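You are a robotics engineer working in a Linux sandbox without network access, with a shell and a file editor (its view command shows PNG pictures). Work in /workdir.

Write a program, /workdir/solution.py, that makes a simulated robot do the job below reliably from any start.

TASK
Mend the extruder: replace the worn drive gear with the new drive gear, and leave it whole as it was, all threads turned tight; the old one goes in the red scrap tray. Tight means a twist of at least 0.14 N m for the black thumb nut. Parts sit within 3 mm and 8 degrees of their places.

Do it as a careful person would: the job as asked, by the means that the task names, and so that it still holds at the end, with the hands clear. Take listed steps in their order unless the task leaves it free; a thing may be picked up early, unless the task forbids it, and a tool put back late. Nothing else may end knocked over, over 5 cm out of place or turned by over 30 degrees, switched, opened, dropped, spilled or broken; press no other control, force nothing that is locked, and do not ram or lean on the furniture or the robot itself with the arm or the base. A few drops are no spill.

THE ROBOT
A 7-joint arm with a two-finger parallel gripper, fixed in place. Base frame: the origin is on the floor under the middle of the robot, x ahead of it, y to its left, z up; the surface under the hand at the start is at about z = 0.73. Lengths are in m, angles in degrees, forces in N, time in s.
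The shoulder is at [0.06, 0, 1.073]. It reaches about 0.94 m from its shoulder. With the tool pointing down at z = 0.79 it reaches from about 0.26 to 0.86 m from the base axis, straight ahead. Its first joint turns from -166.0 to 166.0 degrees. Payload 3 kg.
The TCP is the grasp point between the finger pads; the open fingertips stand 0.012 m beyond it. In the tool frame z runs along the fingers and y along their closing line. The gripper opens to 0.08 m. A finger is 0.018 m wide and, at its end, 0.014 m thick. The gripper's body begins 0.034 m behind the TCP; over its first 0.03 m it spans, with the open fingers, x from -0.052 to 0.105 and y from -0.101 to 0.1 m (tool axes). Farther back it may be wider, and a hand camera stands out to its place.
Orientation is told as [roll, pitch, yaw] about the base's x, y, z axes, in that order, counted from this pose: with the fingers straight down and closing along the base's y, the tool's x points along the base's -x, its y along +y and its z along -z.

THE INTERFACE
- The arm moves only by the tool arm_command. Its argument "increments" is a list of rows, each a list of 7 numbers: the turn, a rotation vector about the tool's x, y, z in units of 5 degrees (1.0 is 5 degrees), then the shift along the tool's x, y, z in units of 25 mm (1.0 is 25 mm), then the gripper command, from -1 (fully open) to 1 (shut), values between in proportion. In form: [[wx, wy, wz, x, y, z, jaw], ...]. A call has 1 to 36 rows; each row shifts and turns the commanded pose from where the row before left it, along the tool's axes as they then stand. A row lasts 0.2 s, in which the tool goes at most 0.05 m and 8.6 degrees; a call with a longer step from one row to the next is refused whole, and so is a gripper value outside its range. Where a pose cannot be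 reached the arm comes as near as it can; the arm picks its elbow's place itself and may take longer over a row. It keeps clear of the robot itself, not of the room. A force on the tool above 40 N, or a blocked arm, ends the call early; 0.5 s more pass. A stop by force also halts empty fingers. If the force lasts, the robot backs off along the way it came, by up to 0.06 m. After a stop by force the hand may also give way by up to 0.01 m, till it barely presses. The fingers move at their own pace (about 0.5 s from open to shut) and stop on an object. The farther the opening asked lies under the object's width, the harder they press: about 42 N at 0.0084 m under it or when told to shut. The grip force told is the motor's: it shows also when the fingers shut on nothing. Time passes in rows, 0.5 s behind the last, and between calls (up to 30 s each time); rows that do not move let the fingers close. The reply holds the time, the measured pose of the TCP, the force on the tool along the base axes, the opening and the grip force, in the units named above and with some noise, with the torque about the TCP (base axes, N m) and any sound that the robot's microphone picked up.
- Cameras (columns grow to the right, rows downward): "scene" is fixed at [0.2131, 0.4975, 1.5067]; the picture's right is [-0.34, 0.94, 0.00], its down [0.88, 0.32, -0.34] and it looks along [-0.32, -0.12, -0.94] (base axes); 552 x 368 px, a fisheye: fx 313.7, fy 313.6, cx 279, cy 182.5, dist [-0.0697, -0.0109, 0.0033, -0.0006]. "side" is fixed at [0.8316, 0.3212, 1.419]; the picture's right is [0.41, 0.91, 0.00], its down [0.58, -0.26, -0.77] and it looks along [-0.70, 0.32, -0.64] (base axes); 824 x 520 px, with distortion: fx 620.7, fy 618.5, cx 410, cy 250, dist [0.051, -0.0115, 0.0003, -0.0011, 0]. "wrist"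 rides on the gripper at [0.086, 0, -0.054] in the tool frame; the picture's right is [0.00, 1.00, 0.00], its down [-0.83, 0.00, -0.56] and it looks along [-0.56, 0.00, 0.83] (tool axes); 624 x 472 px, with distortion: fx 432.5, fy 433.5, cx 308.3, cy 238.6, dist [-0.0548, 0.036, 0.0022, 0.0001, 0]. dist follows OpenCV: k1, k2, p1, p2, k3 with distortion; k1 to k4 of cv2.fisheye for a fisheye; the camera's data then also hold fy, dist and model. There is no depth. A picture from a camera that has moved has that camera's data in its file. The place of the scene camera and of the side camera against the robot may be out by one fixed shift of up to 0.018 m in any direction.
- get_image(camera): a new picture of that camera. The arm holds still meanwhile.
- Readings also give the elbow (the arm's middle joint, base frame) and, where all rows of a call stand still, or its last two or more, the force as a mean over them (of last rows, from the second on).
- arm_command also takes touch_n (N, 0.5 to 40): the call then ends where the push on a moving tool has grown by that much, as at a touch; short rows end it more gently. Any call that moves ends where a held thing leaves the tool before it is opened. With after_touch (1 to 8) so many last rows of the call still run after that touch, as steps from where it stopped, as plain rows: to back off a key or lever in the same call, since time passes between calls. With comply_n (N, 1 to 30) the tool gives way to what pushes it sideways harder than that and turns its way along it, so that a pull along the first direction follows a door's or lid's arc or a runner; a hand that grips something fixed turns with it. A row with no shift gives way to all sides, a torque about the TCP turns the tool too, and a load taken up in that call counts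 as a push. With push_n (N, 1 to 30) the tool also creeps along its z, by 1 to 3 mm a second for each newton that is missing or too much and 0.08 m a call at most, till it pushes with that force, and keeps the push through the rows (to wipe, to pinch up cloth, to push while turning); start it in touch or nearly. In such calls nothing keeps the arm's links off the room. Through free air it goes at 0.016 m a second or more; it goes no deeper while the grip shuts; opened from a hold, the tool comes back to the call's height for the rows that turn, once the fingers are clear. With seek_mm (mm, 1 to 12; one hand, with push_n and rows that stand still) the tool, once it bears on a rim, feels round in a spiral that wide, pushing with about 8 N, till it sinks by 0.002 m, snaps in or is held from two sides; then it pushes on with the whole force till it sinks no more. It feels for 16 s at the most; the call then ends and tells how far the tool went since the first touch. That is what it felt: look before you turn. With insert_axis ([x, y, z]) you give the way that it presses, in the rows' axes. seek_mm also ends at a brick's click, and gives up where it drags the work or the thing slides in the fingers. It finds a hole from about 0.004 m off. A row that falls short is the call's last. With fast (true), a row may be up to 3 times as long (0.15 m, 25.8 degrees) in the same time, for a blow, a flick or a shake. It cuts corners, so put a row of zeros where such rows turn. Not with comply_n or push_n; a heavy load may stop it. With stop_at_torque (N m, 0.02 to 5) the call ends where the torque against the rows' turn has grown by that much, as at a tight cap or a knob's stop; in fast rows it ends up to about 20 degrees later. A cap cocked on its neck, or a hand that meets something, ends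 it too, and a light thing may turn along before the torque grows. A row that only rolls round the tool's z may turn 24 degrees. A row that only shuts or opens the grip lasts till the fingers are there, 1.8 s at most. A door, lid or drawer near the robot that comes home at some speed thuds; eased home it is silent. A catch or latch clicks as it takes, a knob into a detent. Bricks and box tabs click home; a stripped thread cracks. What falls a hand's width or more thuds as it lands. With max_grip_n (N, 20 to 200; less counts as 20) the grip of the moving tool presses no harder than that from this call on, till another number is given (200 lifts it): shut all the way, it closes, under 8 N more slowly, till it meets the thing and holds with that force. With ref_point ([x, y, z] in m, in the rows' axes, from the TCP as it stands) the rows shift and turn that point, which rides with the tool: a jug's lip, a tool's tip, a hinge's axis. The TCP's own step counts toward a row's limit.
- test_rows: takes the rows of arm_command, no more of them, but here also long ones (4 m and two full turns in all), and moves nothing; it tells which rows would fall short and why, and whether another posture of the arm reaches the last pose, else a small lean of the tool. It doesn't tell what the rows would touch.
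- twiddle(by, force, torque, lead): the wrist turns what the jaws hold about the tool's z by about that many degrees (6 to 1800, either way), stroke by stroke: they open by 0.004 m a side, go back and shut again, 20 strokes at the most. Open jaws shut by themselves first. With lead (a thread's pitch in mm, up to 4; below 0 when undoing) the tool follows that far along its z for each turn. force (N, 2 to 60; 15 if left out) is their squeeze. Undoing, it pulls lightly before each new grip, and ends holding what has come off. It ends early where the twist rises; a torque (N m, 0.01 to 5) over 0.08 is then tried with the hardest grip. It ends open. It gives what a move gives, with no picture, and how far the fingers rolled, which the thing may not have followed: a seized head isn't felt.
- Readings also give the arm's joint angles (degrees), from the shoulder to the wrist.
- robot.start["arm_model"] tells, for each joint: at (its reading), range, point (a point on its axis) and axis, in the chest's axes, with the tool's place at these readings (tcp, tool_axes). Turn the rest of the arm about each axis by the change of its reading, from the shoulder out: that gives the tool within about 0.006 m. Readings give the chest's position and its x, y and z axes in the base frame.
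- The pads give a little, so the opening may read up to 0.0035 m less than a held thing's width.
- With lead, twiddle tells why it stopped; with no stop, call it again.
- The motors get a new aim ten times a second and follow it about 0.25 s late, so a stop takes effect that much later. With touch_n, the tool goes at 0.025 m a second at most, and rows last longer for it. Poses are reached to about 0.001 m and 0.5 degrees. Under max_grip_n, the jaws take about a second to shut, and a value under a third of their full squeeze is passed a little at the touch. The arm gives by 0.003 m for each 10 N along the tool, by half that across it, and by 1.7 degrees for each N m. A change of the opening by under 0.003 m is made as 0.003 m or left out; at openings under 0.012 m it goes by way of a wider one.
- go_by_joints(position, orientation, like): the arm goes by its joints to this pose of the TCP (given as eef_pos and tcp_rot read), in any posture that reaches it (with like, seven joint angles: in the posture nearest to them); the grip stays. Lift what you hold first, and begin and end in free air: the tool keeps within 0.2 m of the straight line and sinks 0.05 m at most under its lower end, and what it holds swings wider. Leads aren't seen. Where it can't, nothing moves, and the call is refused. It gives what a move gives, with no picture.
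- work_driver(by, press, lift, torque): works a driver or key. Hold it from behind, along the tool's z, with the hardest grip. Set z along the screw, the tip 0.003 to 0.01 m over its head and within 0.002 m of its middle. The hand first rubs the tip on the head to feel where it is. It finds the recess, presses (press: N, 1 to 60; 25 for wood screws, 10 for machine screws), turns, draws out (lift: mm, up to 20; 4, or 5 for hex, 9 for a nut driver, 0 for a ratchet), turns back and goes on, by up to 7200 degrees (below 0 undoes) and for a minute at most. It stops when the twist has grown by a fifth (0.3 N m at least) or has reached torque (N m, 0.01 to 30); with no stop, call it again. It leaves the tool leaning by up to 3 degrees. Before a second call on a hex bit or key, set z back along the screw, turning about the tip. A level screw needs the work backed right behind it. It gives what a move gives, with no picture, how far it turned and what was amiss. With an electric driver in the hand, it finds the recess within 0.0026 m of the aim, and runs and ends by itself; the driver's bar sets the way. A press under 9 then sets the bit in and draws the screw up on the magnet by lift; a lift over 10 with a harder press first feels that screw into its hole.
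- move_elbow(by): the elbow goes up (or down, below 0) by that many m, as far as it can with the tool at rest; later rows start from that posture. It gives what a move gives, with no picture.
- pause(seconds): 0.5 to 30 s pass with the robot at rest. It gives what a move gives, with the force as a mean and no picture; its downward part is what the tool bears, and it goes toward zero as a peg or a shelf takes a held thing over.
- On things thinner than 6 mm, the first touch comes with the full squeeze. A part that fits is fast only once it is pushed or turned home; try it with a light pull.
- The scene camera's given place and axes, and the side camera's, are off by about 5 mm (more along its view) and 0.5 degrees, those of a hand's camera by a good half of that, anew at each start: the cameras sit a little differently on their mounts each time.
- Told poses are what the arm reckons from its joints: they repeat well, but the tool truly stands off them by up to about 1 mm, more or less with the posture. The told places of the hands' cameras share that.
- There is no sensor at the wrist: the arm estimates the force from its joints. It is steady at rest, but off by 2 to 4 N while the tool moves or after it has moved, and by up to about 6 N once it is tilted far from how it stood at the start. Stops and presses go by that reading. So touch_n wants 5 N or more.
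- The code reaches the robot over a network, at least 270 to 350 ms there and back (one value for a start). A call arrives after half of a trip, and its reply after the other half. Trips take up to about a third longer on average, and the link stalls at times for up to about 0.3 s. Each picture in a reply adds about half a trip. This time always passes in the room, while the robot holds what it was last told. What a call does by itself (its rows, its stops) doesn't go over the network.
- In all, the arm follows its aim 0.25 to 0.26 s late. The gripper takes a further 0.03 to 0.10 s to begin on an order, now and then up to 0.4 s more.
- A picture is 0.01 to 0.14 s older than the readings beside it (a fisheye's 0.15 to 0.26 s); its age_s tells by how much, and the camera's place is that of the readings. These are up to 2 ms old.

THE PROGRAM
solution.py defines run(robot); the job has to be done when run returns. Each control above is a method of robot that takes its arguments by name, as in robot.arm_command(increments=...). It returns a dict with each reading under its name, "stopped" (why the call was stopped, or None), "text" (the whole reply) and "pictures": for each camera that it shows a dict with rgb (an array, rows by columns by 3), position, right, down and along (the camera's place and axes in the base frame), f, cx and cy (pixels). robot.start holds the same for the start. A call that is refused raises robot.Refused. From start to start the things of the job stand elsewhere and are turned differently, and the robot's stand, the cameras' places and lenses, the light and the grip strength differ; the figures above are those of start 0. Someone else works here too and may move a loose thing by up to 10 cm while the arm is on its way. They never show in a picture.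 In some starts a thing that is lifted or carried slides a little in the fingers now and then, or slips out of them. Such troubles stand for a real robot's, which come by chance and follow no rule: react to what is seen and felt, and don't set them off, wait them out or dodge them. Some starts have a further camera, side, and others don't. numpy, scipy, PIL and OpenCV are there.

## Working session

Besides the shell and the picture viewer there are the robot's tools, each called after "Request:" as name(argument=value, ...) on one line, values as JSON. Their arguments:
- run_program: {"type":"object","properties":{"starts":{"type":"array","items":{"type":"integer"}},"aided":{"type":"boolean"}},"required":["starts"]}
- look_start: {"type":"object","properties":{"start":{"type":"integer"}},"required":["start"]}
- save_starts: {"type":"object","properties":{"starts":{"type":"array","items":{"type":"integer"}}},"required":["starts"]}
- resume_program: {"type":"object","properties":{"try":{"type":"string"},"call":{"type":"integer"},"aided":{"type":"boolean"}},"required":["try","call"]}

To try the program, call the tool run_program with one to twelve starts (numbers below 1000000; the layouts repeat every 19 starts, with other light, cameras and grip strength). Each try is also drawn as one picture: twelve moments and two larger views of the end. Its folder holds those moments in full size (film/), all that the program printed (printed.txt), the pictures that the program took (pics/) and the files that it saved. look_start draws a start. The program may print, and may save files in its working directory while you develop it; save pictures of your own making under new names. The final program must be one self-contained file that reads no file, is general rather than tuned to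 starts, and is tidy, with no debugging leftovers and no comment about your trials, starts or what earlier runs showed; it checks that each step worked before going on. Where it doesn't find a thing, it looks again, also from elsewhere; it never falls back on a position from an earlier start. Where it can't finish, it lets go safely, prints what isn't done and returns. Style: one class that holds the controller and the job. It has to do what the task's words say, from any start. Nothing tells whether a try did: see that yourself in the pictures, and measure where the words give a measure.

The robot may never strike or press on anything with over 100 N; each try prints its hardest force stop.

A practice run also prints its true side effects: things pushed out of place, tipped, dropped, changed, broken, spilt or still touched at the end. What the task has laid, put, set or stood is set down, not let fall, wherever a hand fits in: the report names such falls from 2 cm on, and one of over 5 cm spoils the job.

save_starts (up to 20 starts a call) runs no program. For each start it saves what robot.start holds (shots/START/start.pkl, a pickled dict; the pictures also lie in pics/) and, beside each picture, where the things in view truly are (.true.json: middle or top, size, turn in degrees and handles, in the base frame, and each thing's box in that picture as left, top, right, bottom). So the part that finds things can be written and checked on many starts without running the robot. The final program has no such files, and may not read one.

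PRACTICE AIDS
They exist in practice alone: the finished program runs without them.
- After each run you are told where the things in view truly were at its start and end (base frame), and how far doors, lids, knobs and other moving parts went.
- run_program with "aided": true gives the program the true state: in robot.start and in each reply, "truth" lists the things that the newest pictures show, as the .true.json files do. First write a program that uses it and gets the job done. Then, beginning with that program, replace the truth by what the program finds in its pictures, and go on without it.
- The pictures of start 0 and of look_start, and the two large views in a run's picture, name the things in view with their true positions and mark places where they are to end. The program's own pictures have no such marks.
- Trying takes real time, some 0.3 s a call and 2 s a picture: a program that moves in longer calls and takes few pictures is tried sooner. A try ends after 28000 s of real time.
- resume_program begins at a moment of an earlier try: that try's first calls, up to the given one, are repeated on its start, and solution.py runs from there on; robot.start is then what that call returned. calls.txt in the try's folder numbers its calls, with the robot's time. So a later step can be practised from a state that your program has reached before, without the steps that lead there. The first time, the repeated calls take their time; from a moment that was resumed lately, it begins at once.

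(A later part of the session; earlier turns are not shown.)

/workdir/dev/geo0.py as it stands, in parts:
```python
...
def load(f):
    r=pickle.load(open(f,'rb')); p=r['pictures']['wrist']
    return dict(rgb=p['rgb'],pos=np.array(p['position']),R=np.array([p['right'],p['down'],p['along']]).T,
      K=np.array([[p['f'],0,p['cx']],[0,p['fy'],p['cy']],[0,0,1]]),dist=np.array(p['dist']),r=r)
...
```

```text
truly, at the end (base frame, m): new drive gear middle [0.265, 0.594, 0.786], turned 73.0 degrees; extruder cover middle [0.264, 0.593, 0.801], turned -4.0 degrees; black thumb nut middle [0.226, 0.596, 0.813], turned -14.0 degrees; black thumb nut middle [0.304, 0.591, 0.813], turned -30.0 degrees; feed knob middle [0.265, 0.593, 0.817], turned -4.0 degrees; worn drive gear middle [0.382, 0.604, 0.743], turned -49.0 degrees; red scrap tray top [0.383, 0.603, 0.734], turned 175.0 degrees; red scrap tray middle [0.383, 0.603, 0.742], turned 175.0 degrees; extruder leaflet middle [0.37, 0.809, 0.863], turned 1.0 degrees; blue fuse middle [-0.101, 0.57, 0.749], turned -4.0 degrees; grey relay middle [-0.124, 0.619, 0.753], turned -4.0 degrees; fuse holder middle [-0.124, 0.623, 0.738], turned -4.0 degrees
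0.7443] [-0.1, 0.1, 86.2] F [-0.2, 0.3, 0.5] w 0.0187 52.2 j7 -15.3 
       inhand grasp nut1 [0.  0.2 7.3] tilt 1 w 0.0187
       inhand lift nut1 [-0.5  0.9  7.2] tilt 1 w 0.0187
       inhand up nut1 [-0.6  0.6  7.4] tilt 1 w 0.0187
       inhand above nut1 [-0.2 -1.1  7.6] tilt 1 w 0.0187
       inhand close nut1 [-0.4 -0.4  7.5] tilt 1 w 0.0187
 509.6 touch nut1 -0.0004 | [0.3043, 0.5904, 0.8252] [-0.1, 0.0, -122.3] F [1.2, 1.4, 1.2] w 0.0187 52.2 j7 -143.9 stopped in row 6: the force on the tool changed by as much as was aske
       inhand in nut1 [ 0.3 -0.6  7.2] tilt 0 w 0.0187
 512.6 screw 0 [0.304 0.591 0.817] 119.0 [-0.06, -0.17, 0.2] | [0.3047, 0.5907, 0.8248] [0.2, -0.1, -2.1] F [-0.5, 3.0, -2.5] w 0.0187 52.3 j7 71.3 
 514.2 pull 0.0 | [0.3047, 0.5907, 0.8248] [0.1, -0.1, -1.9] F [0.7, 4.0, -8.1] w 0.0187 52.1 j7 71.1 
 577.0 screw 8 [0.304 0.591 0.813] -4.0 [-0.28, -0.07, 0.1] | [0.3042, 0.5909, 0.8195] [0.0, 0.0, -2.5] F [0.2, -0.7, 0.1] w 0.019 41.6 j7 72.1 
 585.6 screw 9 [0.304 0.591 0.813] -30.0 [0.02, 0.06, 0.04] | [0.3037, 0.5908, 0.8205] [0.1, -0.1, -2.5] F [-1.1, 1.3, 0.6] w 0.0187 40.7 j7 72.5 
 593.3 screw 10 [0.304 0.591 0.813] -30.0 [-0.32, -0.12, 0.0] | [0.3034, 0.5908, 0.8205] [0.0, -0.2, -2.4] F [-1.8, 1.2, 1.8] w 0.0187 40.1 j7 72.3 
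        [0.304, 0.591, 0.813] 0
 597.8 fetch knob 0.0231 90.0 0 [0.318, 0.489, 0.739] 0 | [0.3035, 0.5902, 0.8643] [0.0, -0.1, -2.4] F [0.3, 0.8, -0.2] w 0.0306 0.0 j7 72.0 
 609.7 grasp knob | [0.318, 0.4888, 0.7444] [0.1, -0.1, 86.0] F [1.1, 1.0, 0.8] w 0.0229 52.0 j7 -8.3 
       inhand grasp knob [-0.2  0.   5.4] tilt 0 w 0.0229
       inhand lift knob [-0.2 -0.2  5.8] tilt 0 w 0.0229
       inhand up knob [-0.4  0.2  5.8] tilt 0 w 0.0229
       inhand above knob [-0.5 -0.1  6. ] tilt 0 w 0.0229
       inhand close knob [0.2 0.3 6.2] tilt 0 w 0.0229
 621.8 touch knob 0.0082 | [0.2661, 0.5932, 0.8307] [0.1, -0.3, 175.8] F [0.2, 0.0, 1.9] w 0.0229 52.3 j7 -85.8 stopped in row 5: the force on the tool changed by as much as was aske
       624.8 ['heard: snap']
 624.8 STOP | [0.2655, 0.5929, 0.8223] [-0.1, 0.0, 175.8] F [-0.5, 0.7, 0.7] w 0.0229 51.9 j7 -85.1 stopped in row 3: it sank and bears again, or is held from two sides; 
 624.8 seek knob -0.0002 | [0.2655, 0.5929, 0.8223] [-0.1, 0.0, 175.8] F [-0.5, 0.7, 0.7] w 0.0229 51.9 j7 -85.1 stopped in row 3: it sank and bears again, or is held from two sides; 
       inhand in knob [-0.5 -0.1  5.3] tilt 0 w 0.0229
        [0.265, 0.593, 0.817] 0

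start 29: the program ran to its end; ended at 511 s after 290 calls; force stops 0; side effects: none; picture: runs/014_start29/film.png
truly, at the start (base frame, m): new drive gear middle [0.51, -0.18, 0.739], turned -119.0 degrees; extruder cover middle [0.534, -0.363, 0.801], turned -101.0 degrees; black thumb nut middle [0.541, -0.325, 0.813], turned -101.0 degrees; black thumb nut middle [0.526, -0.402, 0.813], turned -101.0 degrees; feed knob middle [0.534, -0.363, 0.817], turned -101.0 degrees; worn drive gear middle [0.534, -0.363, 0.786], turned -101.0 degrees; red scrap tray top [0.436, -0.329, 0.734], turned -179.0 degrees; red scrap tray middle [0.436, -0.329, 0.742], turned -179.0 degrees
truly, at the end (base frame, m): new drive gear middle [0.534, -0.363, 0.786], turned -118.0 degrees; extruder cover middle [0.534, -0.364, 0.801], turned -101.0 degrees; black thumb nut middle [0.541, -0.325, 0.813], turned 126.0 degrees; black thumb nut middle [0.306, -0.436, 0.739], turned 111.0 degrees; feed knob middle [0.436, -0.446, 0.739], turned 168.0 degrees; worn drive gear middle [0.436, -0.329, 0.743], turned -101.0 degrees; red scrap tray top [0.436, -0.329, 0.734], turned -179.0 degrees; red scrap tray middle [0.436, -0.329, 0.742], turned -179.0 degrees; extruder leaflet middle [0.743, -0.317, 0.863], turned -93.0 degrees
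-140.5 stopped in row 6: the force on the tool changed by as much as was aske
       inhand in nut0 [-0.7 -0.1  7.3] tilt 0 w 0.0189
 400.4 screw 0 [ 0.541 -0.325  0.817] -98.0 [0.11, 0.03, -0.15] | [0.5412, -0.3251, 0.8245] [-0.1, 0.0, -103.4] F [0.3, -0.9, -3.2] w 0.0189 42.1 j7 72.6 
 402.2 pull 0.0 | [0.5412, -0.3251, 0.8245] [-0.1, 0.0, -103.2] F [2.7, -2.4, -12.8] w 0.0189 41.9 j7 72.4 
 467.8 screw 8 [ 0.541 -0.325  0.813] 142.0 [0.32, 0.39, -0.17] | [0.5415, -0.3255, 0.8202] [0.0, 0.1, -104.2] F [3.7, -4.9, -3.6] w 0.0186 41.8 j7 73.8 
 476.4 screw 9 [ 0.541 -0.325  0.813] 126.0 [0.03, -0.12, 0.05] | [0.5412, -0.3255, 0.8203] [0.0, -0.2, -104.2] F [1.3, -0.1, 0.3] w 0.0189 42.2 j7 73.1 
 483.7 screw 10 [ 0.541 -0.325  0.813] 126.0 [0.16, 0.12, 0.03] | [0.5415, -0.3249, 0.8202] [0.0, 0.0, -104.2] F [4.4, -1.6, 0.3] w 0.0189 42.1 j7 73.7 
        [0.541, -0.325, 0.813] 0
 488.2 fetch nut1 0.0218 90.0 0 [0.357, -0.431, 0.737] 0 | [0.54, -0.3249, 0.8655] [0.0, 0.0, -104.3] F [1.1, -0.7, -0.9] w 0.0309 0.0 j7 72.9 
 500.5 grasp nut1 | [0.3575, -0.4311, 0.7437] [-0.1, -0.3, -11.2] F [1.4, -1.2, -0.7] w 0.0189 42.0 j7 -30.2 
       inhand grasp nut1 [0.5 0.  6.7] tilt 0 w 0.0189
       inhand lift nut1 [ 0.3 -0.1  7.1] tilt 0 w 0.0189
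 503.7 STOP | [0.3564, -0.4309, 0.8547] [0.1, -0.1, -11.0] F [0.6, -0.9, -0.2] w 0.0 33.1 j7 -37.1 stopped in row 4: the held thing left the tool; 
 503.7 DROPPED nut1 | [0.3564, -0.4309, 0.8547] [0.1, -0.1, -11.0] F [0.6, -0.9, -0.2] w 0.0 33.1 j7 -37.1 stopped in row 4: the held thing left the tool; 
{'name': 'black thumb nut', 'centre': [0.306, -0.436, 0.739], 'size': [0.02, 0.02, 0.014], 'yaw': 111.0, 'tilt': 39, 'foot_top_z': [0.725, 0.752], 'c': array([ 0.306, -0.436,  0.739])}
 506.9 fetch nut1 0.0441 90.0 0 [0.306, -0.436, 0.739] 39 | [0.4352, -0.344, 0.9801] [0.1, 0.1, -11.0] F [1.1, -0.9, -1.5] w 0.06 0.1 j7 -31.5 
Traceback (most recent call last):
  File "solution.py", line 314, in run
    try: Job(robot).run()
         ~~~~~~~~~~~~~~^^
  File "solution.py", line 309, in run
    build('nut1', 90, lambda: s.screw('nut1', 0.039))
    ~~~~~^^^^^^^^^^^^^^^^^^^^^^^^^^^^^^^^^^^^^^^^^^^^
  File "solution.py", line 304, in build
    try: s.fetch(k, like); f(); return
         ~~~~~~~^^^^^^^^^
  File "solution.py", line 203, in fetch
    if 8 < o['tilt'] < 172 or o['c'][2] > TABLE + 0.016: raise RuntimeError('lying')
                                                         ^^^^^^^^^^^^^^^^^^^^^^^^^^^
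RuntimeError: lying

start 30: the program ran to its end; ended at 667 s after 366 calls; force stops 0; side effects: none; picture: runs/014_start30/film.png
truly, at the start (base frame, m): new drive gear middle [0.476, -0.282, 0.739], turned 52.0 degrees; extruder cover middle [0.582, -0.298, 0.801], turned -93.0 degrees; black thumb nut middle [0.584, -0.259, 0.813], turned -93.0 degrees; black thumb nut middle [0.58, -0.337, 0.813], turned -93.0 degrees; feed knob middle [0.582, -0.298, 0.817], turned -93.0 degrees; worn drive gear middle [0.582, -0.298, 0.786], turned -93.0 degrees; red scrap tray top [0.579, -0.416, 0.734], turned 29.0 degrees; red scrap tray middle [0.579, -0.416, 0.742], turned 29.0 degrees
truly, at the end (base frame, m): new drive gear middle [0.582, -0.298, 0.786], turned 52.0 degrees; extruder cover middle [0.582, -0.298, 0.801], turned -93.0 degrees; black thumb nut middle [0.584, -0.259, 0.813], turned 140.0 degrees; black thumb nut middle [0.58, -0.337, 0.813], turned 121.0 degrees; feed knob middle [0.582, -0.298, 0.817], turned -69.0 degrees; worn drive gear middle [0.58, -0.417, 0.743], turned -153.0 degrees; red scrap tray top [0.579, -0.417, 0.734], turned 29.0 degrees; red scrap tray middle [0.579, -0.417, 0.742], turned 29.0 degrees; extruder leaflet middle [0.8, -0.304, 0.863], turned -86.0 degrees; fuse holder middle [0.606, 0.091, 0.738], turned -93.0 degrees
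 w 0.0187 52.0 j7 -61.7 
       inhand grasp nut1 [0.1 0.4 7.1] tilt 0 w 0.0187
       inhand lift nut1 [ 0.1 -0.2  7.1] tilt 0 w 0.0187
       inhand up nut1 [0.1 0.2 7.4] tilt 0 w 0.0187
       inhand above nut1 [-0.4 -0.   7.3] tilt 0 w 0.0187
       inhand close nut1 [0.3 0.6 6.9] tilt 0 w 0.0187
 538.7 touch nut1 -0.0003 | [0.58, -0.3374, 0.825] [-0.1, -0.3, 137.2] F [-1.6, -0.8, 1.6] w 0.0187 52.4 j7 -182.4 stopped in row 6: the force on the tool changed by as much as was aske
       inhand in nut1 [-0.2 -0.3  7. ] tilt 0 w 0.0187
 541.7 screw 0 [ 0.58  -0.337  0.817] -89.0 [0.03, -0.06, 0.19] | [0.5801, -0.3376, 0.8246] [0.1, 0.0, -102.4] F [-2.0, -1.5, -2.7] w 0.0187 51.3 j7 35.6 
 543.3 pull 0.0 | [0.5801, -0.3376, 0.8246] [0.1, 0.0, -102.3] F [-1.5, -1.9, -11.4] w 0.0187 51.9 j7 35.4 
 607.8 screw 8 [ 0.58  -0.337  0.813] 148.0 [0.14, 0.12, 0.15] | [0.5798, -0.3381, 0.8202] [0.0, -0.1, -103.1] F [-1.3, -3.8, -1.1] w 0.0186 41.0 j7 40.0 
 615.5 screw 9 [ 0.58  -0.337  0.813] 122.0 [-0.1, -0.26, 0.17] | [0.5801, -0.3369, 0.8201] [-0.1, -0.1, -102.9] F [-2.2, -0.1, 0.2] w 0.019 41.4 j7 40.0 
 623.5 screw 10 [ 0.58  -0.337  0.813] 121.0 [-0.02, -0.06, 0.19] | [0.5801, -0.3367, 0.8201] [0.2, 0.1, -102.6] F [-1.2, -1.6, 0.2] w 0.019 42.7 j7 39.2 
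        [0.58, -0.337, 0.813] 0
 628.1 fetch knob 0.0228 90.0 0 [0.479, -0.353, 0.739] 0 | [0.5803, -0.3372, 0.8649] [0.2, 0.1, -102.7] F [-1.3, 0.1, -0.2] w 0.031 0.1 j7 41.5 
 641.9 grasp knob | [0.4787, -0.3535, 0.7437] [-0.3, -0.4, -3.0] F [-1.6, -1.8, 0.0] w 0.0229 52.2 j7 -66.9 
       inhand grasp knob [-0.2  0.5  4.7] tilt 0 w 0.0229
       inhand lift knob [0.2 0.3 5.1] tilt 1 w 0.0229
       inhand up knob [-0.4 -0.3  5.2] tilt 0 w 0.0224
       inhand above knob [-0.2  0.1  5.3] tilt 0 w 0.0224
       inhand close knob [-0.9  0.1  5.3] tilt 0 w 0.0224
 656.0 touch knob 0.0083 | [0.5822, -0.2988, 0.8301] [-0.1, 0.1, 87.1] F [-1.8, -0.4, 0.6] w 0.0224 52.0 j7 -129.1 stopped in row 6: the force on the tool changed by as much as was aske
       659.2 ['heard: snap']
 659.2 STOP | [0.5819, -0.2988, 0.82] [-0.1, -0.2, 86.9] F [-1.4, -2.5, 2.0] w 0.0226 52.1 j7 -129.4 stopped in row 3: it sank and bears again, or is held from two sides; 
 659.2 seek knob -0.0018 | [0.5819, -0.2988, 0.82] [-0.1, -0.2, 86.9] F [-1.4, -2.5, 2.0] w 0.0226 52.1 j7 -129.4 stopped in row 3: it sank and bears again, or is held from two sides; 
       inhand in knob [-0.8 -0.1  3. ] tilt 0 w 0.0226
        [0.582, -0.298, 0.817] 0

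start 31: the program ran to its end; ended at 660 s after 381 calls; force stops 0; side effects: none; picture: runs/014_start31/film.png
truly, at the start (base frame, m): new drive gear middle [0.14, 0.634, 0.739], turned 70.0 degrees; extruder cover middle [0.228, 0.615, 0.801], turned -8.0 degrees; black thumb nut middle [0.189, 0.621, 0.813], turned -8.0 degrees; black thumb nut middle [0.266, 0.61, 0.813], turned -8.0 degrees; feed knob middle [0.228, 0.615, 0.817], turned -8.0 degrees; red scrap tray top [0.279, 0.529, 0.734], turned -174.0 degrees; red scrap tray middle [0.279, 0.529, 0.742], turned -174.0 degrees
truly, at the end (base frame, m): new drive gear middle [0.228, 0.615, 0.786], turned 160.0 degrees; extruder cover middle [0.228, 0.616, 0.801], turned -8.0 degrees; black thumb nut middle [0.189, 0.621, 0.813], turned -28.0 degrees; black thumb nut middle [0.266, 0.61, 0.813], turned -164.0 degrees; feed knob middle [0.228, 0.615, 0.817], turned -8.0 degrees; worn drive gear middle [0.279, 0.53, 0.743], turned -8.0 degrees; red scrap tray top [0.279, 0.53, 0.734], turned -174.0 degrees; red scrap tray middle [0.279, 0.53, 0.742], turned -174.0 degrees; extruder leaflet middle [0.243, 0.792, 0.863], turned -4.0 degrees; blue fuse middle [-0.14, 0.619, 0.749], turned -8.0 degrees; grey relay middle [-0.159, 0.67, 0.753], turned -8.0 degrees; fuse holder middle [-0.158, 0.674, 0.738], turned -8.0 degrees
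, 0.7446] [0.1, 0.1, 82.0] F [-0.5, -0.5, 1.8] w 0.0189 47.5 j7 20.4 
       inhand grasp nut1 [-0.3 -0.1  7.6] tilt 0 w 0.0189
       inhand lift nut1 [-0.3 -0.4  7. ] tilt 0 w 0.0189
       inhand up nut1 [-0.7  0.1 10.5] tilt 0 w 0.0189
       inhand above nut1 [-1.4 -0.  10.8] tilt 0 w 0.0189
       inhand close nut1 [-0.6  0.6 10.9] tilt 0 w 0.0189
 532.4 touch nut1 -0.0001 | [0.2664, 0.6108, 0.8287] [0.0, -0.2, -118.9] F [-1.3, 1.3, 2.4] w 0.0189 47.0 j7 -144.8 stopped in row 7: the force on the tool changed by as much as was aske
       inhand in nut1 [-0.9  0.  10.7] tilt 0 w 0.0189
 535.4 screw 0 [0.266 0.61  0.817] -10.0 [0.15, 0.0, 0.14] | [0.2655, 0.6102, 0.8283] [-0.3, 0.1, 1.3] F [-2.7, -4.2, 1.5] w 0.0189 46.8 j7 71.1 
 537.0 pull 0.0 | [0.2655, 0.6102, 0.8283] [-0.2, 0.1, 1.3] F [-2.5, 0.8, -6.0] w 0.0189 47.0 j7 71.0 
 600.8 screw 8 [0.266 0.61  0.813] -132.0 [-0.16, -0.28, -0.04] | [0.2665, 0.6103, 0.82] [0.1, -0.1, 1.0] F [-4.6, 4.8, 1.7] w 0.0192 46.9 j7 72.6 
 608.9 screw 9 [0.266 0.61  0.813] -163.0 [0.11, -0.16, 0.24] | [0.2669, 0.6098, 0.82] [0.1, 0.0, 1.4] F [-1.6, -0.2, 1.3] w 0.0189 46.8 j7 72.5 
 616.1 screw 10 [0.266 0.61  0.813] -164.0 [0.06, -0.21, 0.3] | [0.2669, 0.6099, 0.8201] [0.1, 0.2, 1.6] F [-0.2, -0.4, 0.7] w 0.0189 46.3 j7 72.6 
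        [0.266, 0.61, 0.813] 0
 620.6 fetch knob 0.0118 60.0 0 [0.175, 0.522, 0.739] 0 | [0.2676, 0.6103, 0.8653] [0.0, 0.2, 1.5] F [-0.9, -0.6, -0.6] w 0.0311 0.1 j7 72.3 
 633.8 grasp knob | [0.1748, 0.5223, 0.7437] [-0.1, 0.1, 52.1] F [-0.6, 0.6, 1.5] w 0.0229 46.9 j7 38.0 
       inhand grasp knob [ 0.1 -0.3  4.7] tilt 0 w 0.0229
       inhand lift knob [-0.   0.   5.5] tilt 0 w 0.0229
       inhand up knob [-0.2  0.   4.8] tilt 0 w 0.0229
       inhand above knob [-0.5  0.2  5.4] tilt 0 w 0.0229
       inhand close knob [0.  0.5 5.6] tilt 0 w 0.0229
 647.3 touch knob 0.0014 | [0.228, 0.6155, 0.8233] [0.0, -0.1, 171.9] F [-1.7, 1.5, 2.1] w 0.0229 47.2 j7 -78.7 stopped in row 8: the force on the tool changed by as much as was aske
       653.0 ['heard: snap']
 653.0 STOP | [0.2276, 0.6155, 0.8221] [-0.2, 0.1, 172.1] F [-0.8, 1.9, 0.9] w 0.0229 46.4 j7 -78.4 stopped in row 3: it sank and bears again, or is held from two sides; 
 653.0 seek knob 0.0002 | [0.2276, 0.6155, 0.8221] [-0.2, 0.1, 172.1] F [-0.8, 1.9, 0.9] w 0.0229 46.4 j7 -78.4 stopped in row 3: it sank and bears again, or is held from two sides; 
       inhand in knob [0.5 0.5 5.1] tilt 0 w 0.0229
        [0.228, 0.615, 0.817] 0

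start 35: the program ran to its end; ended at 665 s after 373 calls; force stops 0; side effects: none; picture: runs/014_start35/film.png
truly, at the start (base frame, m): new drive gear middle [0.65, -0.012, 0.739], turned -148.0 degrees; extruder cover middle [0.601, -0.129, 0.801], turned -88.0 degrees; black thumb nut middle [0.6, -0.09, 0.813], turned -88.0 degrees; black thumb nut middle [0.603, -0.168, 0.813], turned -88.0 degrees; feed knob middle [0.601, -0.129, 0.817], turned -88.0 degrees; worn drive gear middle [0.601, -0.129, 0.786], turned -88.0 degrees; red scrap tray top [0.491, -0.123, 0.734], turned -126.0 degrees; red scrap tray middle [0.491, -0.123, 0.742], turned -126.0 degrees
truly, at the end (base frame, m): new drive gear middle [0.601, -0.129, 0.786], turned -158.0 degrees; extruder cover middle [0.602, -0.129, 0.801], turned -88.0 degrees; black thumb nut middle [0.6, -0.09, 0.813], turned -105.0 degrees; black thumb nut middle [0.603, -0.168, 0.813], turned -120.0 degrees; feed knob middle [0.601, -0.129, 0.817], turned -68.0 degrees; worn drive gear middle [0.492, -0.123, 0.743], turned -104.0 degrees; red scrap tray top [0.492, -0.123, 0.734], turned -126.0 degrees; red scrap tray middle [0.492, -0.123, 0.742], turned -126.0 degrees; extruder leaflet middle [0.825, -0.182, 0.863], turned -92.0 degrees; blue fuse middle [0.542, 0.234, 0.749], turned -88.0 degrees; grey relay middle [0.589, 0.261, 0.753], turned -88.0 degrees; fuse holder middle [0.593, 0.261, 0.738], turned -88.0 degrees
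187 50.1 j7 -59.5 
       inhand grasp nut1 [0.2 0.  7.6] tilt 0 w 0.0187
       inhand lift nut1 [-0.3  0.1  7.8] tilt 0 w 0.0187
       inhand up nut1 [-0.7  0.2  8. ] tilt 1 w 0.0187
       inhand above nut1 [-1.  -0.4  7.7] tilt 0 w 0.0187
       inhand close nut1 [-1.4 -0.1  8.5] tilt 0 w 0.0187
 533.9 touch nut1 0.0004 | [0.6035, -0.1683, 0.8261] [0.2, 0.1, 152.8] F [-0.4, -0.4, 1.0] w 0.0187 50.5 j7 -189.4 stopped in row 6: the force on the tool changed by as much as was aske
       inhand in nut1 [-0.6 -0.1  8.1] tilt 0 w 0.0187
 536.9 screw 0 [ 0.603 -0.168  0.817] 34.0 [0.13, -0.12, -0.11] | [0.6034, -0.1674, 0.8255] [0.1, 0.0, -87.2] F [-2.1, 1.8, -1.7] w 0.0187 49.8 j7 30.3 
 538.6 pull 0.0 | [0.6034, -0.1674, 0.8255] [0.1, 0.1, -87.4] F [-0.9, 1.4, -11.4] w 0.0187 50.4 j7 30.5 
 602.5 screw 8 [ 0.603 -0.168  0.813] -86.0 [0.02, 0.02, -0.09] | [0.6033, -0.1683, 0.8205] [0.0, 0.1, -87.3] F [0.1, -1.5, -0.2] w 0.019 49.9 j7 29.7 
 610.1 screw 9 [ 0.603 -0.168  0.813] -120.0 [0.04, 0.04, -0.17] | [0.6031, -0.168, 0.8205] [0.1, -0.2, -87.0] F [-2.0, 0.1, 2.3] w 0.0188 49.3 j7 29.4 
 617.8 screw 10 [ 0.603 -0.168  0.813] -120.0 [0.2, -0.18, -0.05] | [0.6031, -0.1678, 0.8205] [0.2, -0.2, -87.3] F [-1.7, -2.4, 1.5] w 0.0188 50.3 j7 29.6 
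        [0.603, -0.168, 0.813] 0
 622.5 fetch knob 0.0118 90.00000000000001 0 [0.525, -0.231, 0.739] 0 | [0.6028, -0.1679, 0.8646] [0.2, -0.2, -87.3] F [0.3, -2.0, -2.2] w 0.0307 0.0 j7 31.3 
 636.0 grasp knob | [0.5249, -0.2306, 0.7442] [0.0, 0.2, 2.0] F [-1.2, -1.3, 1.2] w 0.0229 50.0 j7 -71.6 
       inhand grasp knob [-0.1  0.6  5.2] tilt 0 w 0.0229
       inhand lift knob [0.1 0.4 5.7] tilt 0 w 0.0229
       inhand up knob [0.9 0.7 6. ] tilt 0 w 0.0224
       inhand above knob [-0.6  0.1  5.6] tilt 0 w 0.0226
       inhand close knob [-0.8  0.4  5.7] tilt 0 w 0.0226
 650.6 touch knob 0.0015 | [0.6018, -0.1293, 0.8236] [0.0, -0.1, 91.8] F [-1.4, -1.1, 2.1] w 0.0226 49.8 j7 -132.1 stopped in row 8: the force on the tool changed by as much as was aske
       657.0 ['heard: snap']
 657.0 STOP | [0.6019, -0.1289, 0.8207] [-0.2, 0.0, 91.8] F [-0.5, -1.6, 3.1] w 0.0226 49.9 j7 -131.8 stopped in row 3: it sank and bears again, or is held from two sides; 
 657.0 seek knob -0.0014 | [0.6019, -0.1289, 0.8207] [-0.2, 0.0, 91.8] F [-0.5, -1.6, 3.1] w 0.0226 49.9 j7 -131.8 stopped in row 3: it sank and bears again, or is held from two sides; 
       inhand in knob [0.1 0.9 3.7] tilt 0 w 0.0226
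        [0.601, -0.129, 0.817] 0

start 37: the program ran to its end; ended at 639 s after 368 calls; force stops 0; side effects: none; picture: runs/014_start37/film.png
truly, at the start (base frame, m): new drive gear middle [0.566, 0.467, 0.739], turned 148.0 degrees; extruder cover middle [0.554, 0.538, 0.801], turned -35.0 degrees; black thumb nut middle [0.522, 0.561, 0.813], turned -35.0 degrees; black thumb nut middle [0.586, 0.516, 0.813], turned -35.0 degrees; feed knob middle [0.554, 0.538, 0.817], turned -35.0 degrees; red scrap tray top [0.446, 0.57, 0.734], turned -70.0 degrees
truly, at the end (base frame, m): new drive gear middle [0.554, 0.538, 0.786], turned 148.0 degrees; extruder cover middle [0.554, 0.539, 0.801], turned -35.0 degrees; black thumb nut middle [0.522, 0.561, 0.813], turned -52.0 degrees; black thumb nut middle [0.586, 0.516, 0.813], turned -67.0 degrees; feed knob middle [0.554, 0.538, 0.817], turned -35.0 degrees; worn drive gear middle [0.435, 0.566, 0.743], turned -81.0 degrees; red scrap tray top [0.446, 0.57, 0.734], turned -70.0 degrees; red scrap tray middle [0.446, 0.57, 0.742], turned -70.0 degrees; extruder leaflet middle [0.743, 0.681, 0.863], turned -31.0 degrees; blue fuse middle [0.229, 0.709, 0.749], turned -35.0 degrees; grey relay middle [0.235, 0.763, 0.753], turned -35.0 degrees; fuse holder middle [0.237, 0.766, 0.738], turned -35.0 degrees; green terminal plug middle [0.266, 0.807, 0.748], turned -35.0 degrees
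4.8] F [-1.6, -0.5, -1.7] w 0.0187 47.9 j7 7.9 
       inhand grasp nut1 [-0.5  0.9  7.6] tilt 0 w 0.0187
       inhand lift nut1 [-0.2 -0.1  7.9] tilt 0 w 0.0187
       inhand up nut1 [-0.5  0.6  7.4] tilt 0 w 0.0187
       inhand above nut1 [-0.9  0.1  7.7] tilt 0 w 0.0187
       inhand close nut1 [-0.6  0.1  7.4] tilt 0 w 0.0187
 517.3 touch nut1 -0.0003 | [0.587, 0.5156, 0.8254] [0.0, -0.1, -145.6] F [-1.3, -0.7, 1.4] w 0.0185 47.6 j7 -152.7 stopped in row 6: the force on the tool changed by as much as was aske
       inhand in nut1 [-0.6 -0.9  7.4] tilt 0 w 0.0185
 520.3 screw 0 [0.586 0.516 0.817] 88.0 [-0.01, -0.16, 0.15] | [0.5856, 0.5159, 0.8247] [0.1, 0.2, -25.4] F [-3.4, -3.0, 0.2] w 0.0187 48.1 j7 67.7 
 521.9 pull 0.0001 | [0.5856, 0.5159, 0.8248] [0.0, 0.3, -25.4] F [-3.9, 0.0, -10.1] w 0.0185 48.0 j7 67.6 
 584.5 screw 8 [0.586 0.516 0.813] -32.0 [0.27, -0.4, 0.09] | [0.5862, 0.5154, 0.8206] [0.0, 0.0, -25.8] F [-1.9, -5.6, -0.2] w 0.0189 48.4 j7 68.3 
 592.1 screw 9 [0.586 0.516 0.813] -66.0 [0.11, -0.13, -0.02] | [0.5857, 0.5159, 0.8195] [0.0, 0.0, -25.7] F [-2.3, -4.5, 0.3] w 0.0191 47.8 j7 68.2 
 599.6 screw 10 [0.586 0.516 0.813] -67.0 [0.01, -0.08, 0.06] | [0.5859, 0.5156, 0.8205] [0.0, 0.0, -25.4] F [-0.8, -3.2, -0.8] w 0.0189 48.0 j7 67.9 
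        [0.586, 0.516, 0.813] 0
 604.2 fetch knob 0.0227 90.0 0 [0.496, 0.457, 0.739] 0 | [0.5855, 0.516, 0.8653] [0.0, -0.1, -25.5] F [-1.7, -1.1, -0.5] w 0.0309 0.0 j7 68.2 
 617.2 grasp knob | [0.4958, 0.4571, 0.7439] [-0.1, 0.0, 55.3] F [-1.5, 0.8, 0.1] w 0.0229 47.9 j7 -0.7 
       inhand grasp knob [-0.  -0.2  4.9] tilt 0 w 0.0229
       inhand lift knob [0.1 0.2 5.2] tilt 0 w 0.0229
       inhand up knob [0.3 0.  4.8] tilt 0 w 0.0229
       inhand above knob [-1.3  0.3  5.5] tilt 0 w 0.0229
       inhand close knob [-0.8  0.2  4.9] tilt 0 w 0.0229
 627.4 touch knob 0.0081 | [0.5549, 0.5379, 0.8301] [-0.1, 0.1, 144.9] F [-1.6, -1.7, 0.7] w 0.0229 48.3 j7 -84.7 stopped in row 5: the force on the tool changed by as much as was aske
       630.6 ['heard: snap']
 630.6 STOP | [0.555, 0.5375, 0.8219] [0.0, -0.2, 145.0] F [-1.2, -0.9, 3.0] w 0.0229 47.8 j7 -84.8 stopped in row 3: it sank and bears again, or is held from two sides; 
 630.6 seek knob -0.0001 | [0.555, 0.5375, 0.8219] [0.0, -0.2, 145.0] F [-1.2, -0.9, 3.0] w 0.0229 47.8 j7 -84.8 stopped in row 3: it sank and bears again, or is held from two sides; 
       inhand in knob [-1.1  0.2  4.9] tilt 0 w 0.0229
        [0.554, 0.538, 0.817] 0
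```

```bash
cd /workdir; for d in runs/014_*; do echo == $d; grep -h "MOVED\|DROPPED\|limit\|reach\|BLOCKED\|thud" $d/printed.txt | grep -v "^  *File" | cut -c1-230 | head -12; done; python - <<'E'
import glob,re
for d in sorted(glob.glob('/workdir/runs/01[34]_*')):
    prev=None
    for l in open(d+'/printed.txt'):
        m=re.match(r'\s+inhand (\w+) (\w+) \[(.*)\] tilt (\d+)',l)
        if m:
            v=[float(x) for x in m[3].split()]; t=int(m[4])
            if prev and m[1]!='grasp' and prev[1]==m[2] and (max(abs(a-b) for a,b in zip(v,prev[2]))>1.75 or abs(t-prev[3])>1): print(d[-8:],prev,'->',m[1],v,t)
            prev=(m[1],m[2],v,t)
E
```

```text
== runs/014_start21
== runs/014_start22
 387.4 DROPPED nut0 | [0.3844, 0.5827, 0.8555] [0.1, -0.1, 85.1] F [0.9, 0.5, -0.4] w 0.0 36.1 j7 -14.0 stopped in row 4: the held thing left the tool; 
 525.2 DROPPED nut1 | [0.2761, 0.5117, 0.7742] [-0.3, 0.1, 85.3] F [1.0, 1.6, -1.5] w 0.0 40.0 j7 -2.6 stopped in row 4: the held thing left the tool; 
== runs/014_start24
 240.8 put nut1 dz 0.0001 | [0.2027, 0.5778, 0.7441] [-0.1, 0.2, 98.1] F [-2.8, 0.2, 0.7] w 0.0186 39.9 j7 -19.2 stopped in row 11: the force on the tool passed its limit at 40 N (the readings are from after the stop); 
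== runs/014_start25
 267.7 DROPPED cover | [0.0773, 0.7373, 0.8277] [-0.1, -0.3, -171.0] F [-1.5, 4.5, -1.6] w 0.0043 39.9 j7 -84.0 stopped in row 5: the held thing left the tool; 
 281.0 BLOCKED | [0.0774, 0.7376, 0.8182] [0.0, 0.0, 98.7] F [-1.7, 1.7, 1.8] w 0.0242 0.0 j7 1.0 stopped in row 3: the force on the tool changed by as much as was aske
 284.2 STOP | [0.0775, 0.7376, 0.8184] [0.0, -0.1, 99.2] F [-1.8, 9.1, 1.2] w 0.0046 40.3 j7 0.6 stopped in row 4: the force on the tool passed its limit at 42 N (the readings are from after the stop); 
 284.2 lifted worn | [0.0775, 0.7376, 0.8184] [0.0, -0.1, 99.2] F [-1.8, 9.1, 1.2] w 0.0046 40.3 j7 0.6 stopped in row 4: the force on the tool passed its limit at 42 N (the readings are from after the stop); 
 284.2 DROPPED worn | [0.0775, 0.7376, 0.8184] [0.0, -0.1, 99.2] F [-1.8, 9.1, 1.2] w 0.0046 40.3 j7 0.6 stopped in row 4: the force on the tool passed its limit at 42 N (the readings are from after the stop); 
 291.4 STOP | [0.0776, 0.7375, 0.8196] [-0.1, -0.2, 99.2] F [-1.0, 5.6, 0.1] w 0.045 0.1 j7 0.6 stopped in row 2: the force on the tool passed its limit at 50 N (the readings are from after the stop); 
 291.4 fetch worn -0.0109 90.0 -20 [0.077, 0.737, 0.786] 0 | [0.0776, 0.7375, 0.8196] [-0.1, -0.2, 99.2] F [-1.0, 5.6, 0.1] w 0.045 0.1 j7 0.6 stopped in row 2: the force on the tool passed its limit at 50 N (the readings are from
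== runs/014_start26
       7.1 ["out of reach, approached as far as the arm can: row 3 (row 3: the arm would meet the robot's body; short by 0.01 m and 1.0 degrees)"]
       9.3 ["out of reach, approached as far as the arm can: row 3 (row 3: the arm would meet the robot's body; short by 0.038 m and 2.0 degrees)"]
       10.9 ["out of reach, approached as far as the arm can: row 2 (row 2: the arm would meet the robot's body; short by 0.039 m and 2.0 degrees)"]
       12.4 ["out of reach, approached as far as the arm can: row 1 (row 1: the arm would meet the robot's body; short by 0.036 m and 1.0 degrees)"]
       13.8 ["out of reach, approached as far as the arm can: row 1 (row 1: the arm would meet the robot's body; short by 0.0 m and 16.0 degrees)"]
== runs/014_start27
== runs/014_start28
== runs/014_start29
       278.0 ['heard: thud']
 278.0 DROPPED cover | [0.4175, -0.5454, 0.8543] [-0.2, -0.2, 79.1] F [1.1, -0.4, -0.6] w 0.0 32.2 j7 -117.2 stopped in row 6: the held thing left the tool; 
   !! MOVED 279.6 cover [ 0.421 -0.545  0.738] -> [ 0.417 -0.543  0.734] -114.0 0 hand [ 0.4177 -0.5452  0.8545]
 503.7 DROPPED nut1 | [0.3564, -0.4309, 0.8547] [0.1, -0.1, -11.0] F [0.6, -0.9, -0.2] w 0.0 33.1 j7 -37.1 stopped in row 4: the held thing left the tool; 
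== runs/014_start30
== runs/014_start31
 319.4 BLOCKED | [0.1393, 0.6349, 0.759] [0.4, -20.1, -8.0] F [-0.3, -1.0, -0.5] w 0.0281 0.0 j7 108.5 stopped in row 5: the force on the tool changed by as much as was aske
== runs/014_start35
 501.6 DROPPED nut1 | [0.4447, -0.234, 0.7764] [0.1, -0.2, 1.8] F [0.2, -0.7, -1.9] w 0.0 38.2 j7 -53.6 stopped in row 1: the held thing left the tool; 
   !! MOVED 511.0 nut1 [ 0.445 -0.233  0.737] -> [ 0.405 -0.18   0.737] 123.0 0 hand [ 0.445  -0.2333  0.7939]
   !! MOVED 511.0 nut1 [ 0.405 -0.18   0.737] -> [ 0.396 -0.168  0.737] 123.0 0 hand [ 0.445  -0.2333  0.7939]
== runs/014_start37
3_start1 ('lift', 'nut0', [-0.1, -0.4, 5.7], 0) -> over [0.3, 0.5, 7.8] 0
3_start1 ('lift', 'nut1', [-0.5, -1.0, 7.3], 0) -> over [-0.6, 0.9, 9.6] 0
_start22 ('lift', 'cover', [-0.6, -0.2, 9.3], 0) -> over [-0.4, -0.3, 12.6] 0
_start27 ('lift', 'worn', [-0.6, -0.8, 8.9], 0) -> over [-0.6, 0.2, 8.3] 18
_start28 ('lift', 'nut0', [-0.6, -1.1, 6.4], 0) -> over [0.3, 1.1, 7.4] 0
_start30 ('close', 'knob', [-0.9, 0.1, 5.3], 0) -> in [-0.8, -0.1, 3.0] 0
_start31 ('lift', 'nut0', [0.6, -0.6, 7.9], 0) -> over [0.6, 0.5, 13.3] 1
_start31 ('lift', 'nut1', [-0.3, -0.4, 7.0], 0) -> up [-0.7, 0.1, 10.5] 0
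_start35 ('lift', 'nut1', [-0.3, -1.1, 7.3], 0) -> over [-0.1, 0.9, 7.2] 0
_start35 ('grasp', 'nut1', [0.3, -0.0, 7.1], 0) -> lift [-0.1, -3.2, 35.4] 27
_start35 ('close', 'knob', [-0.8, 0.4, 5.7], 0) -> in [0.1, 0.9, 3.7] 0
_start37 ('up', 'nut0', [0.8, 0.6, 6.8], 0) -> above [0.2, -1.5, 6.0] 0
```

```bash
cd /workdir && cat > dev/show.py <<'E'
import sys,pickle,cv2,numpy as np
out=sys.argv[1]; cols=int(sys.argv[2]); sc=float(sys.argv[3])
ims=[]
for f in sys.argv[4:]:
    d=pickle.load(open(f,'rb')); m=d['pic']['rgb'][...,::-1].copy()
    m=cv2.resize(m,None,fx=sc,fy=sc,interpolation=cv2.INTER_CUBIC if sc>1 else cv2.INTER_AREA)
    cv2.putText(m,'/'.join(f.split('/')[-2:])[4:-4],(4,14),0,0.45,(0,255,0),1); ims.append(m)
h=max(m.shape[0] for m in ims); w=max(m.shape[1] for m in ims)
W=np.zeros((h*((len(ims)+cols-1)//cols),w*cols,3),np.uint8)
for i,m in enumerate(ims): W[i//cols*h:i//cols*h+m.shape[0],i%cols*w:i%cols*w+m.shape[1]]=m
cv2.imwrite(out,W)
E
python dev/show.py dev/a.png 3 1 runs/014_*/*dropped*.pkl; grep -h -A3 "DROPPED" runs/014_start{22,29,35}/printed.txt | cut -c1-200; grep -B8 -A8 "BLOCKED" runs/014_start31/printed.txt | cut -c1-170
```

```text
 387.4 DROPPED nut0 | [0.3844, 0.5827, 0.8555] [0.1, -0.1, 85.1] F [0.9, 0.5, -0.4] w 0.0 36.1 j7 -14.0 stopped in row 4: the held thing left the tool; 
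{'name': 'black thumb nut', 'centre': [0.424, 0.576, 0.737], 'size': [0.02, 0.02, 0.014], 'yaw': -34.0, 'tilt': 180, 'foot_top_z': [0.73, 0.744], 'c': array([0.424, 0.576, 0.737])}
 390.7 fetch nut0 0.0314 90.0 0 [0.424, 0.576, 0.737] 180 | [0.2427, 0.5753, 0.9795] [0.0, -0.1, 85.1] F [0.4, 0.0, -0.2] w 0.0602 0.0 j7 -6.1 
 404.3 grasp nut0 | [0.4238, 0.5759, 0.7438] [0.0, 0.1, 84.6] F [1.7, 0.0, 1.4] w 0.0186 51.8 j7 -15.0 
--
 525.2 DROPPED nut1 | [0.2761, 0.5117, 0.7742] [-0.3, 0.1, 85.3] F [1.0, 1.6, -1.5] w 0.0 40.0 j7 -2.6 stopped in row 4: the held thing left the tool; 
{'name': 'black thumb nut', 'centre': [0.276, 0.512, 0.737], 'size': [0.02, 0.02, 0.014], 'yaw': -158.0, 'tilt': 0, 'foot_top_z': [0.73, 0.744], 'c': array([0.276, 0.512, 0.737])}
 528.7 fetch nut1 0.0141 89.99999999999999 0 [0.276, 0.512, 0.737] 0 | [0.242, 0.5758, 0.9807] [0.0, 0.1, 84.8] F [0.9, -0.9, -1.7] w 0.0599 0.0 j7 -5.9 
 541.5 grasp nut1 | [0.2757, 0.5117, 0.7441] [0.0, 0.0, 84.8] F [1.4, -0.2, 0.9] w 0.0184 52.1 j7 -0.9 
--
 278.0 DROPPED cover | [0.4175, -0.5454, 0.8543] [-0.2, -0.2, 79.1] F [1.1, -0.4, -0.6] w 0.0 32.2 j7 -117.2 stopped in row 6: the held thing left the tool; 
   !! MOVED 279.6 cover [ 0.421 -0.545  0.738] -> [ 0.417 -0.543  0.734] -114.0 0 hand [ 0.4177 -0.5452  0.8545]
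{'name': 'extruder cover', 'centre': [0.417, -0.543, 0.734], 'size': [0.096, 0.026, 0.009], 'yaw': -114.0, 'tilt': 0, 'foot_top_z': [0.73, 0.739], 'c': array([ 0.417, -0.543,  0.734])}
 292.4 grasp worn | [0.5335, -0.3633, 0.7943] [0.3, 0.1, -10.9] F [1.2, -1.5, 0.5] w 0.0132 42.7 j7 -7.5 
--
 503.7 DROPPED nut1 | [0.3564, -0.4309, 0.8547] [0.1, -0.1, -11.0] F [0.6, -0.9, -0.2] w 0.0 33.1 j7 -37.1 stopped in row 4: the held thing left the tool; 
{'name': 'black thumb nut', 'centre': [0.306, -0.436, 0.739], 'size': [0.02, 0.02, 0.014], 'yaw': 111.0, 'tilt': 39, 'foot_top_z': [0.725, 0.752], 'c': array([ 0.306, -0.436,  0.739])}
 506.9 fetch nut1 0.0441 90.0 0 [0.306, -0.436, 0.739] 39 | [0.4352, -0.344, 0.9801] [0.1, 0.1, -11.0] F [1.1, -0.9, -1.5] w 0.06 0.1 j7 -31.5 
Traceback (most recent call last):
--
 501.6 DROPPED nut1 | [0.4447, -0.234, 0.7764] [0.1, -0.2, 1.8] F [0.2, -0.7, -1.9] w 0.0 38.2 j7 -53.6 stopped in row 1: the held thing left the tool; 
{'name': 'black thumb nut', 'centre': [0.445, -0.233, 0.737], 'size': [0.02, 0.02, 0.014], 'yaw': 125.0, 'tilt': 0, 'foot_top_z': [0.73, 0.744], 'c': array([ 0.445, -0.233,  0.737])}
 505.2 fetch nut1 0.024 90.0 0 [0.445, -0.233, 0.737] 0 | [0.5006, -0.1317, 0.9799] [0.0, -0.1, 1.8] F [-0.3, -0.9, -1.1] w 0.0599 0.1 j7 -14.4 
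   !! MOVED 511.0 nut1 [ 0.445 -0.233  0.737] -> [ 0.405 -0.18   0.737] 123.0 0 hand [ 0.445  -0.2333  0.7939]
 293.8 lifted worn | [0.228, 0.6156, 0.8391] [0.0, 0.2, 82.1] F [1.6, 0.1, -0.4] w 0.0129 47.0 j7 5.4 
       inhand lift worn [-0.4  0.1  8.1] tilt 0 w 0.0129
 293.8 tray [7.9e-03 7.9e-03 8.2e+01 0.0e+00] [0.279  0.529  0.7515] | [0.228, 0.6156, 0.8391] [0.0, 0.2, 82.1] F [1.6, 0.1, -0.4] w 0.0129 47.0 j7 5.4 
       inhand over worn [-1.1 -0.3  7.5] tilt 0 w 0.0129
       inhand low worn [-0.4  0.2  7.6] tilt 0 w 0.0129
 303.8 put worn dz -0.0007 | [0.2792, 0.5293, 0.7508] [0.0, 0.0, 82.1] F [0.4, 1.8, 3.4] w 0.0129 47.5 j7 2.3 stopped in row 11: the force on the tool changed by as much 
        [0.279, 0.53, 0.743] 0
 306.9 fetch new 0.0083 0.0 -20 [0.14, 0.634, 0.739] 0 | [0.2788, 0.5285, 0.8547] [0.0, -0.1, 82.1] F [0.7, -0.1, -0.1] w 0.0241 0.0 j7 -2.8 
 319.4 BLOCKED | [0.1393, 0.6349, 0.759] [0.4, -20.1, -8.0] F [-0.3, -1.0, -0.5] w 0.0281 0.0 j7 108.5 stopped in row 5: the force on the tool changed by as much as was a
 320.6 grasp new | [0.1398, 0.6338, 0.7593] [-0.2, -20.0, -7.8] F [0.2, -1.5, 0.9] w 0.0126 46.3 j7 108.1 
       inhand grasp new [ 6.4  0.3 18.2] tilt 0 w 0.0126
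       inhand lift new [ 6.6 -0.2 18.2] tilt 0 w 0.0126
       inhand up new [ 6.5 -0.2 19. ] tilt 0 w 0.0126
 323.4 park new 0.18 -0.08 0.021 90.0 | [0.1406, 0.6344, 0.8551] [-0.3, -20.0, -7.8] F [0.5, -2.5, 0.5] w 0.0126 46.8 j7 105.9 
       inhand over new [ 7.6 -1.3 18.2] tilt 0 w 0.0126
       inhand low new [ 6.9 -0.4 17.9] tilt 0 w 0.0126
 330.2 put new dz 0.0117 | [0.395, 0.5102, 0.7592] [0.2, -19.9, 81.8] F [-0.9, 0.1, 0.7] w 0.0126 46.9 j7 -15.0 stopped in row 3: the force on the tool changed by as much
```

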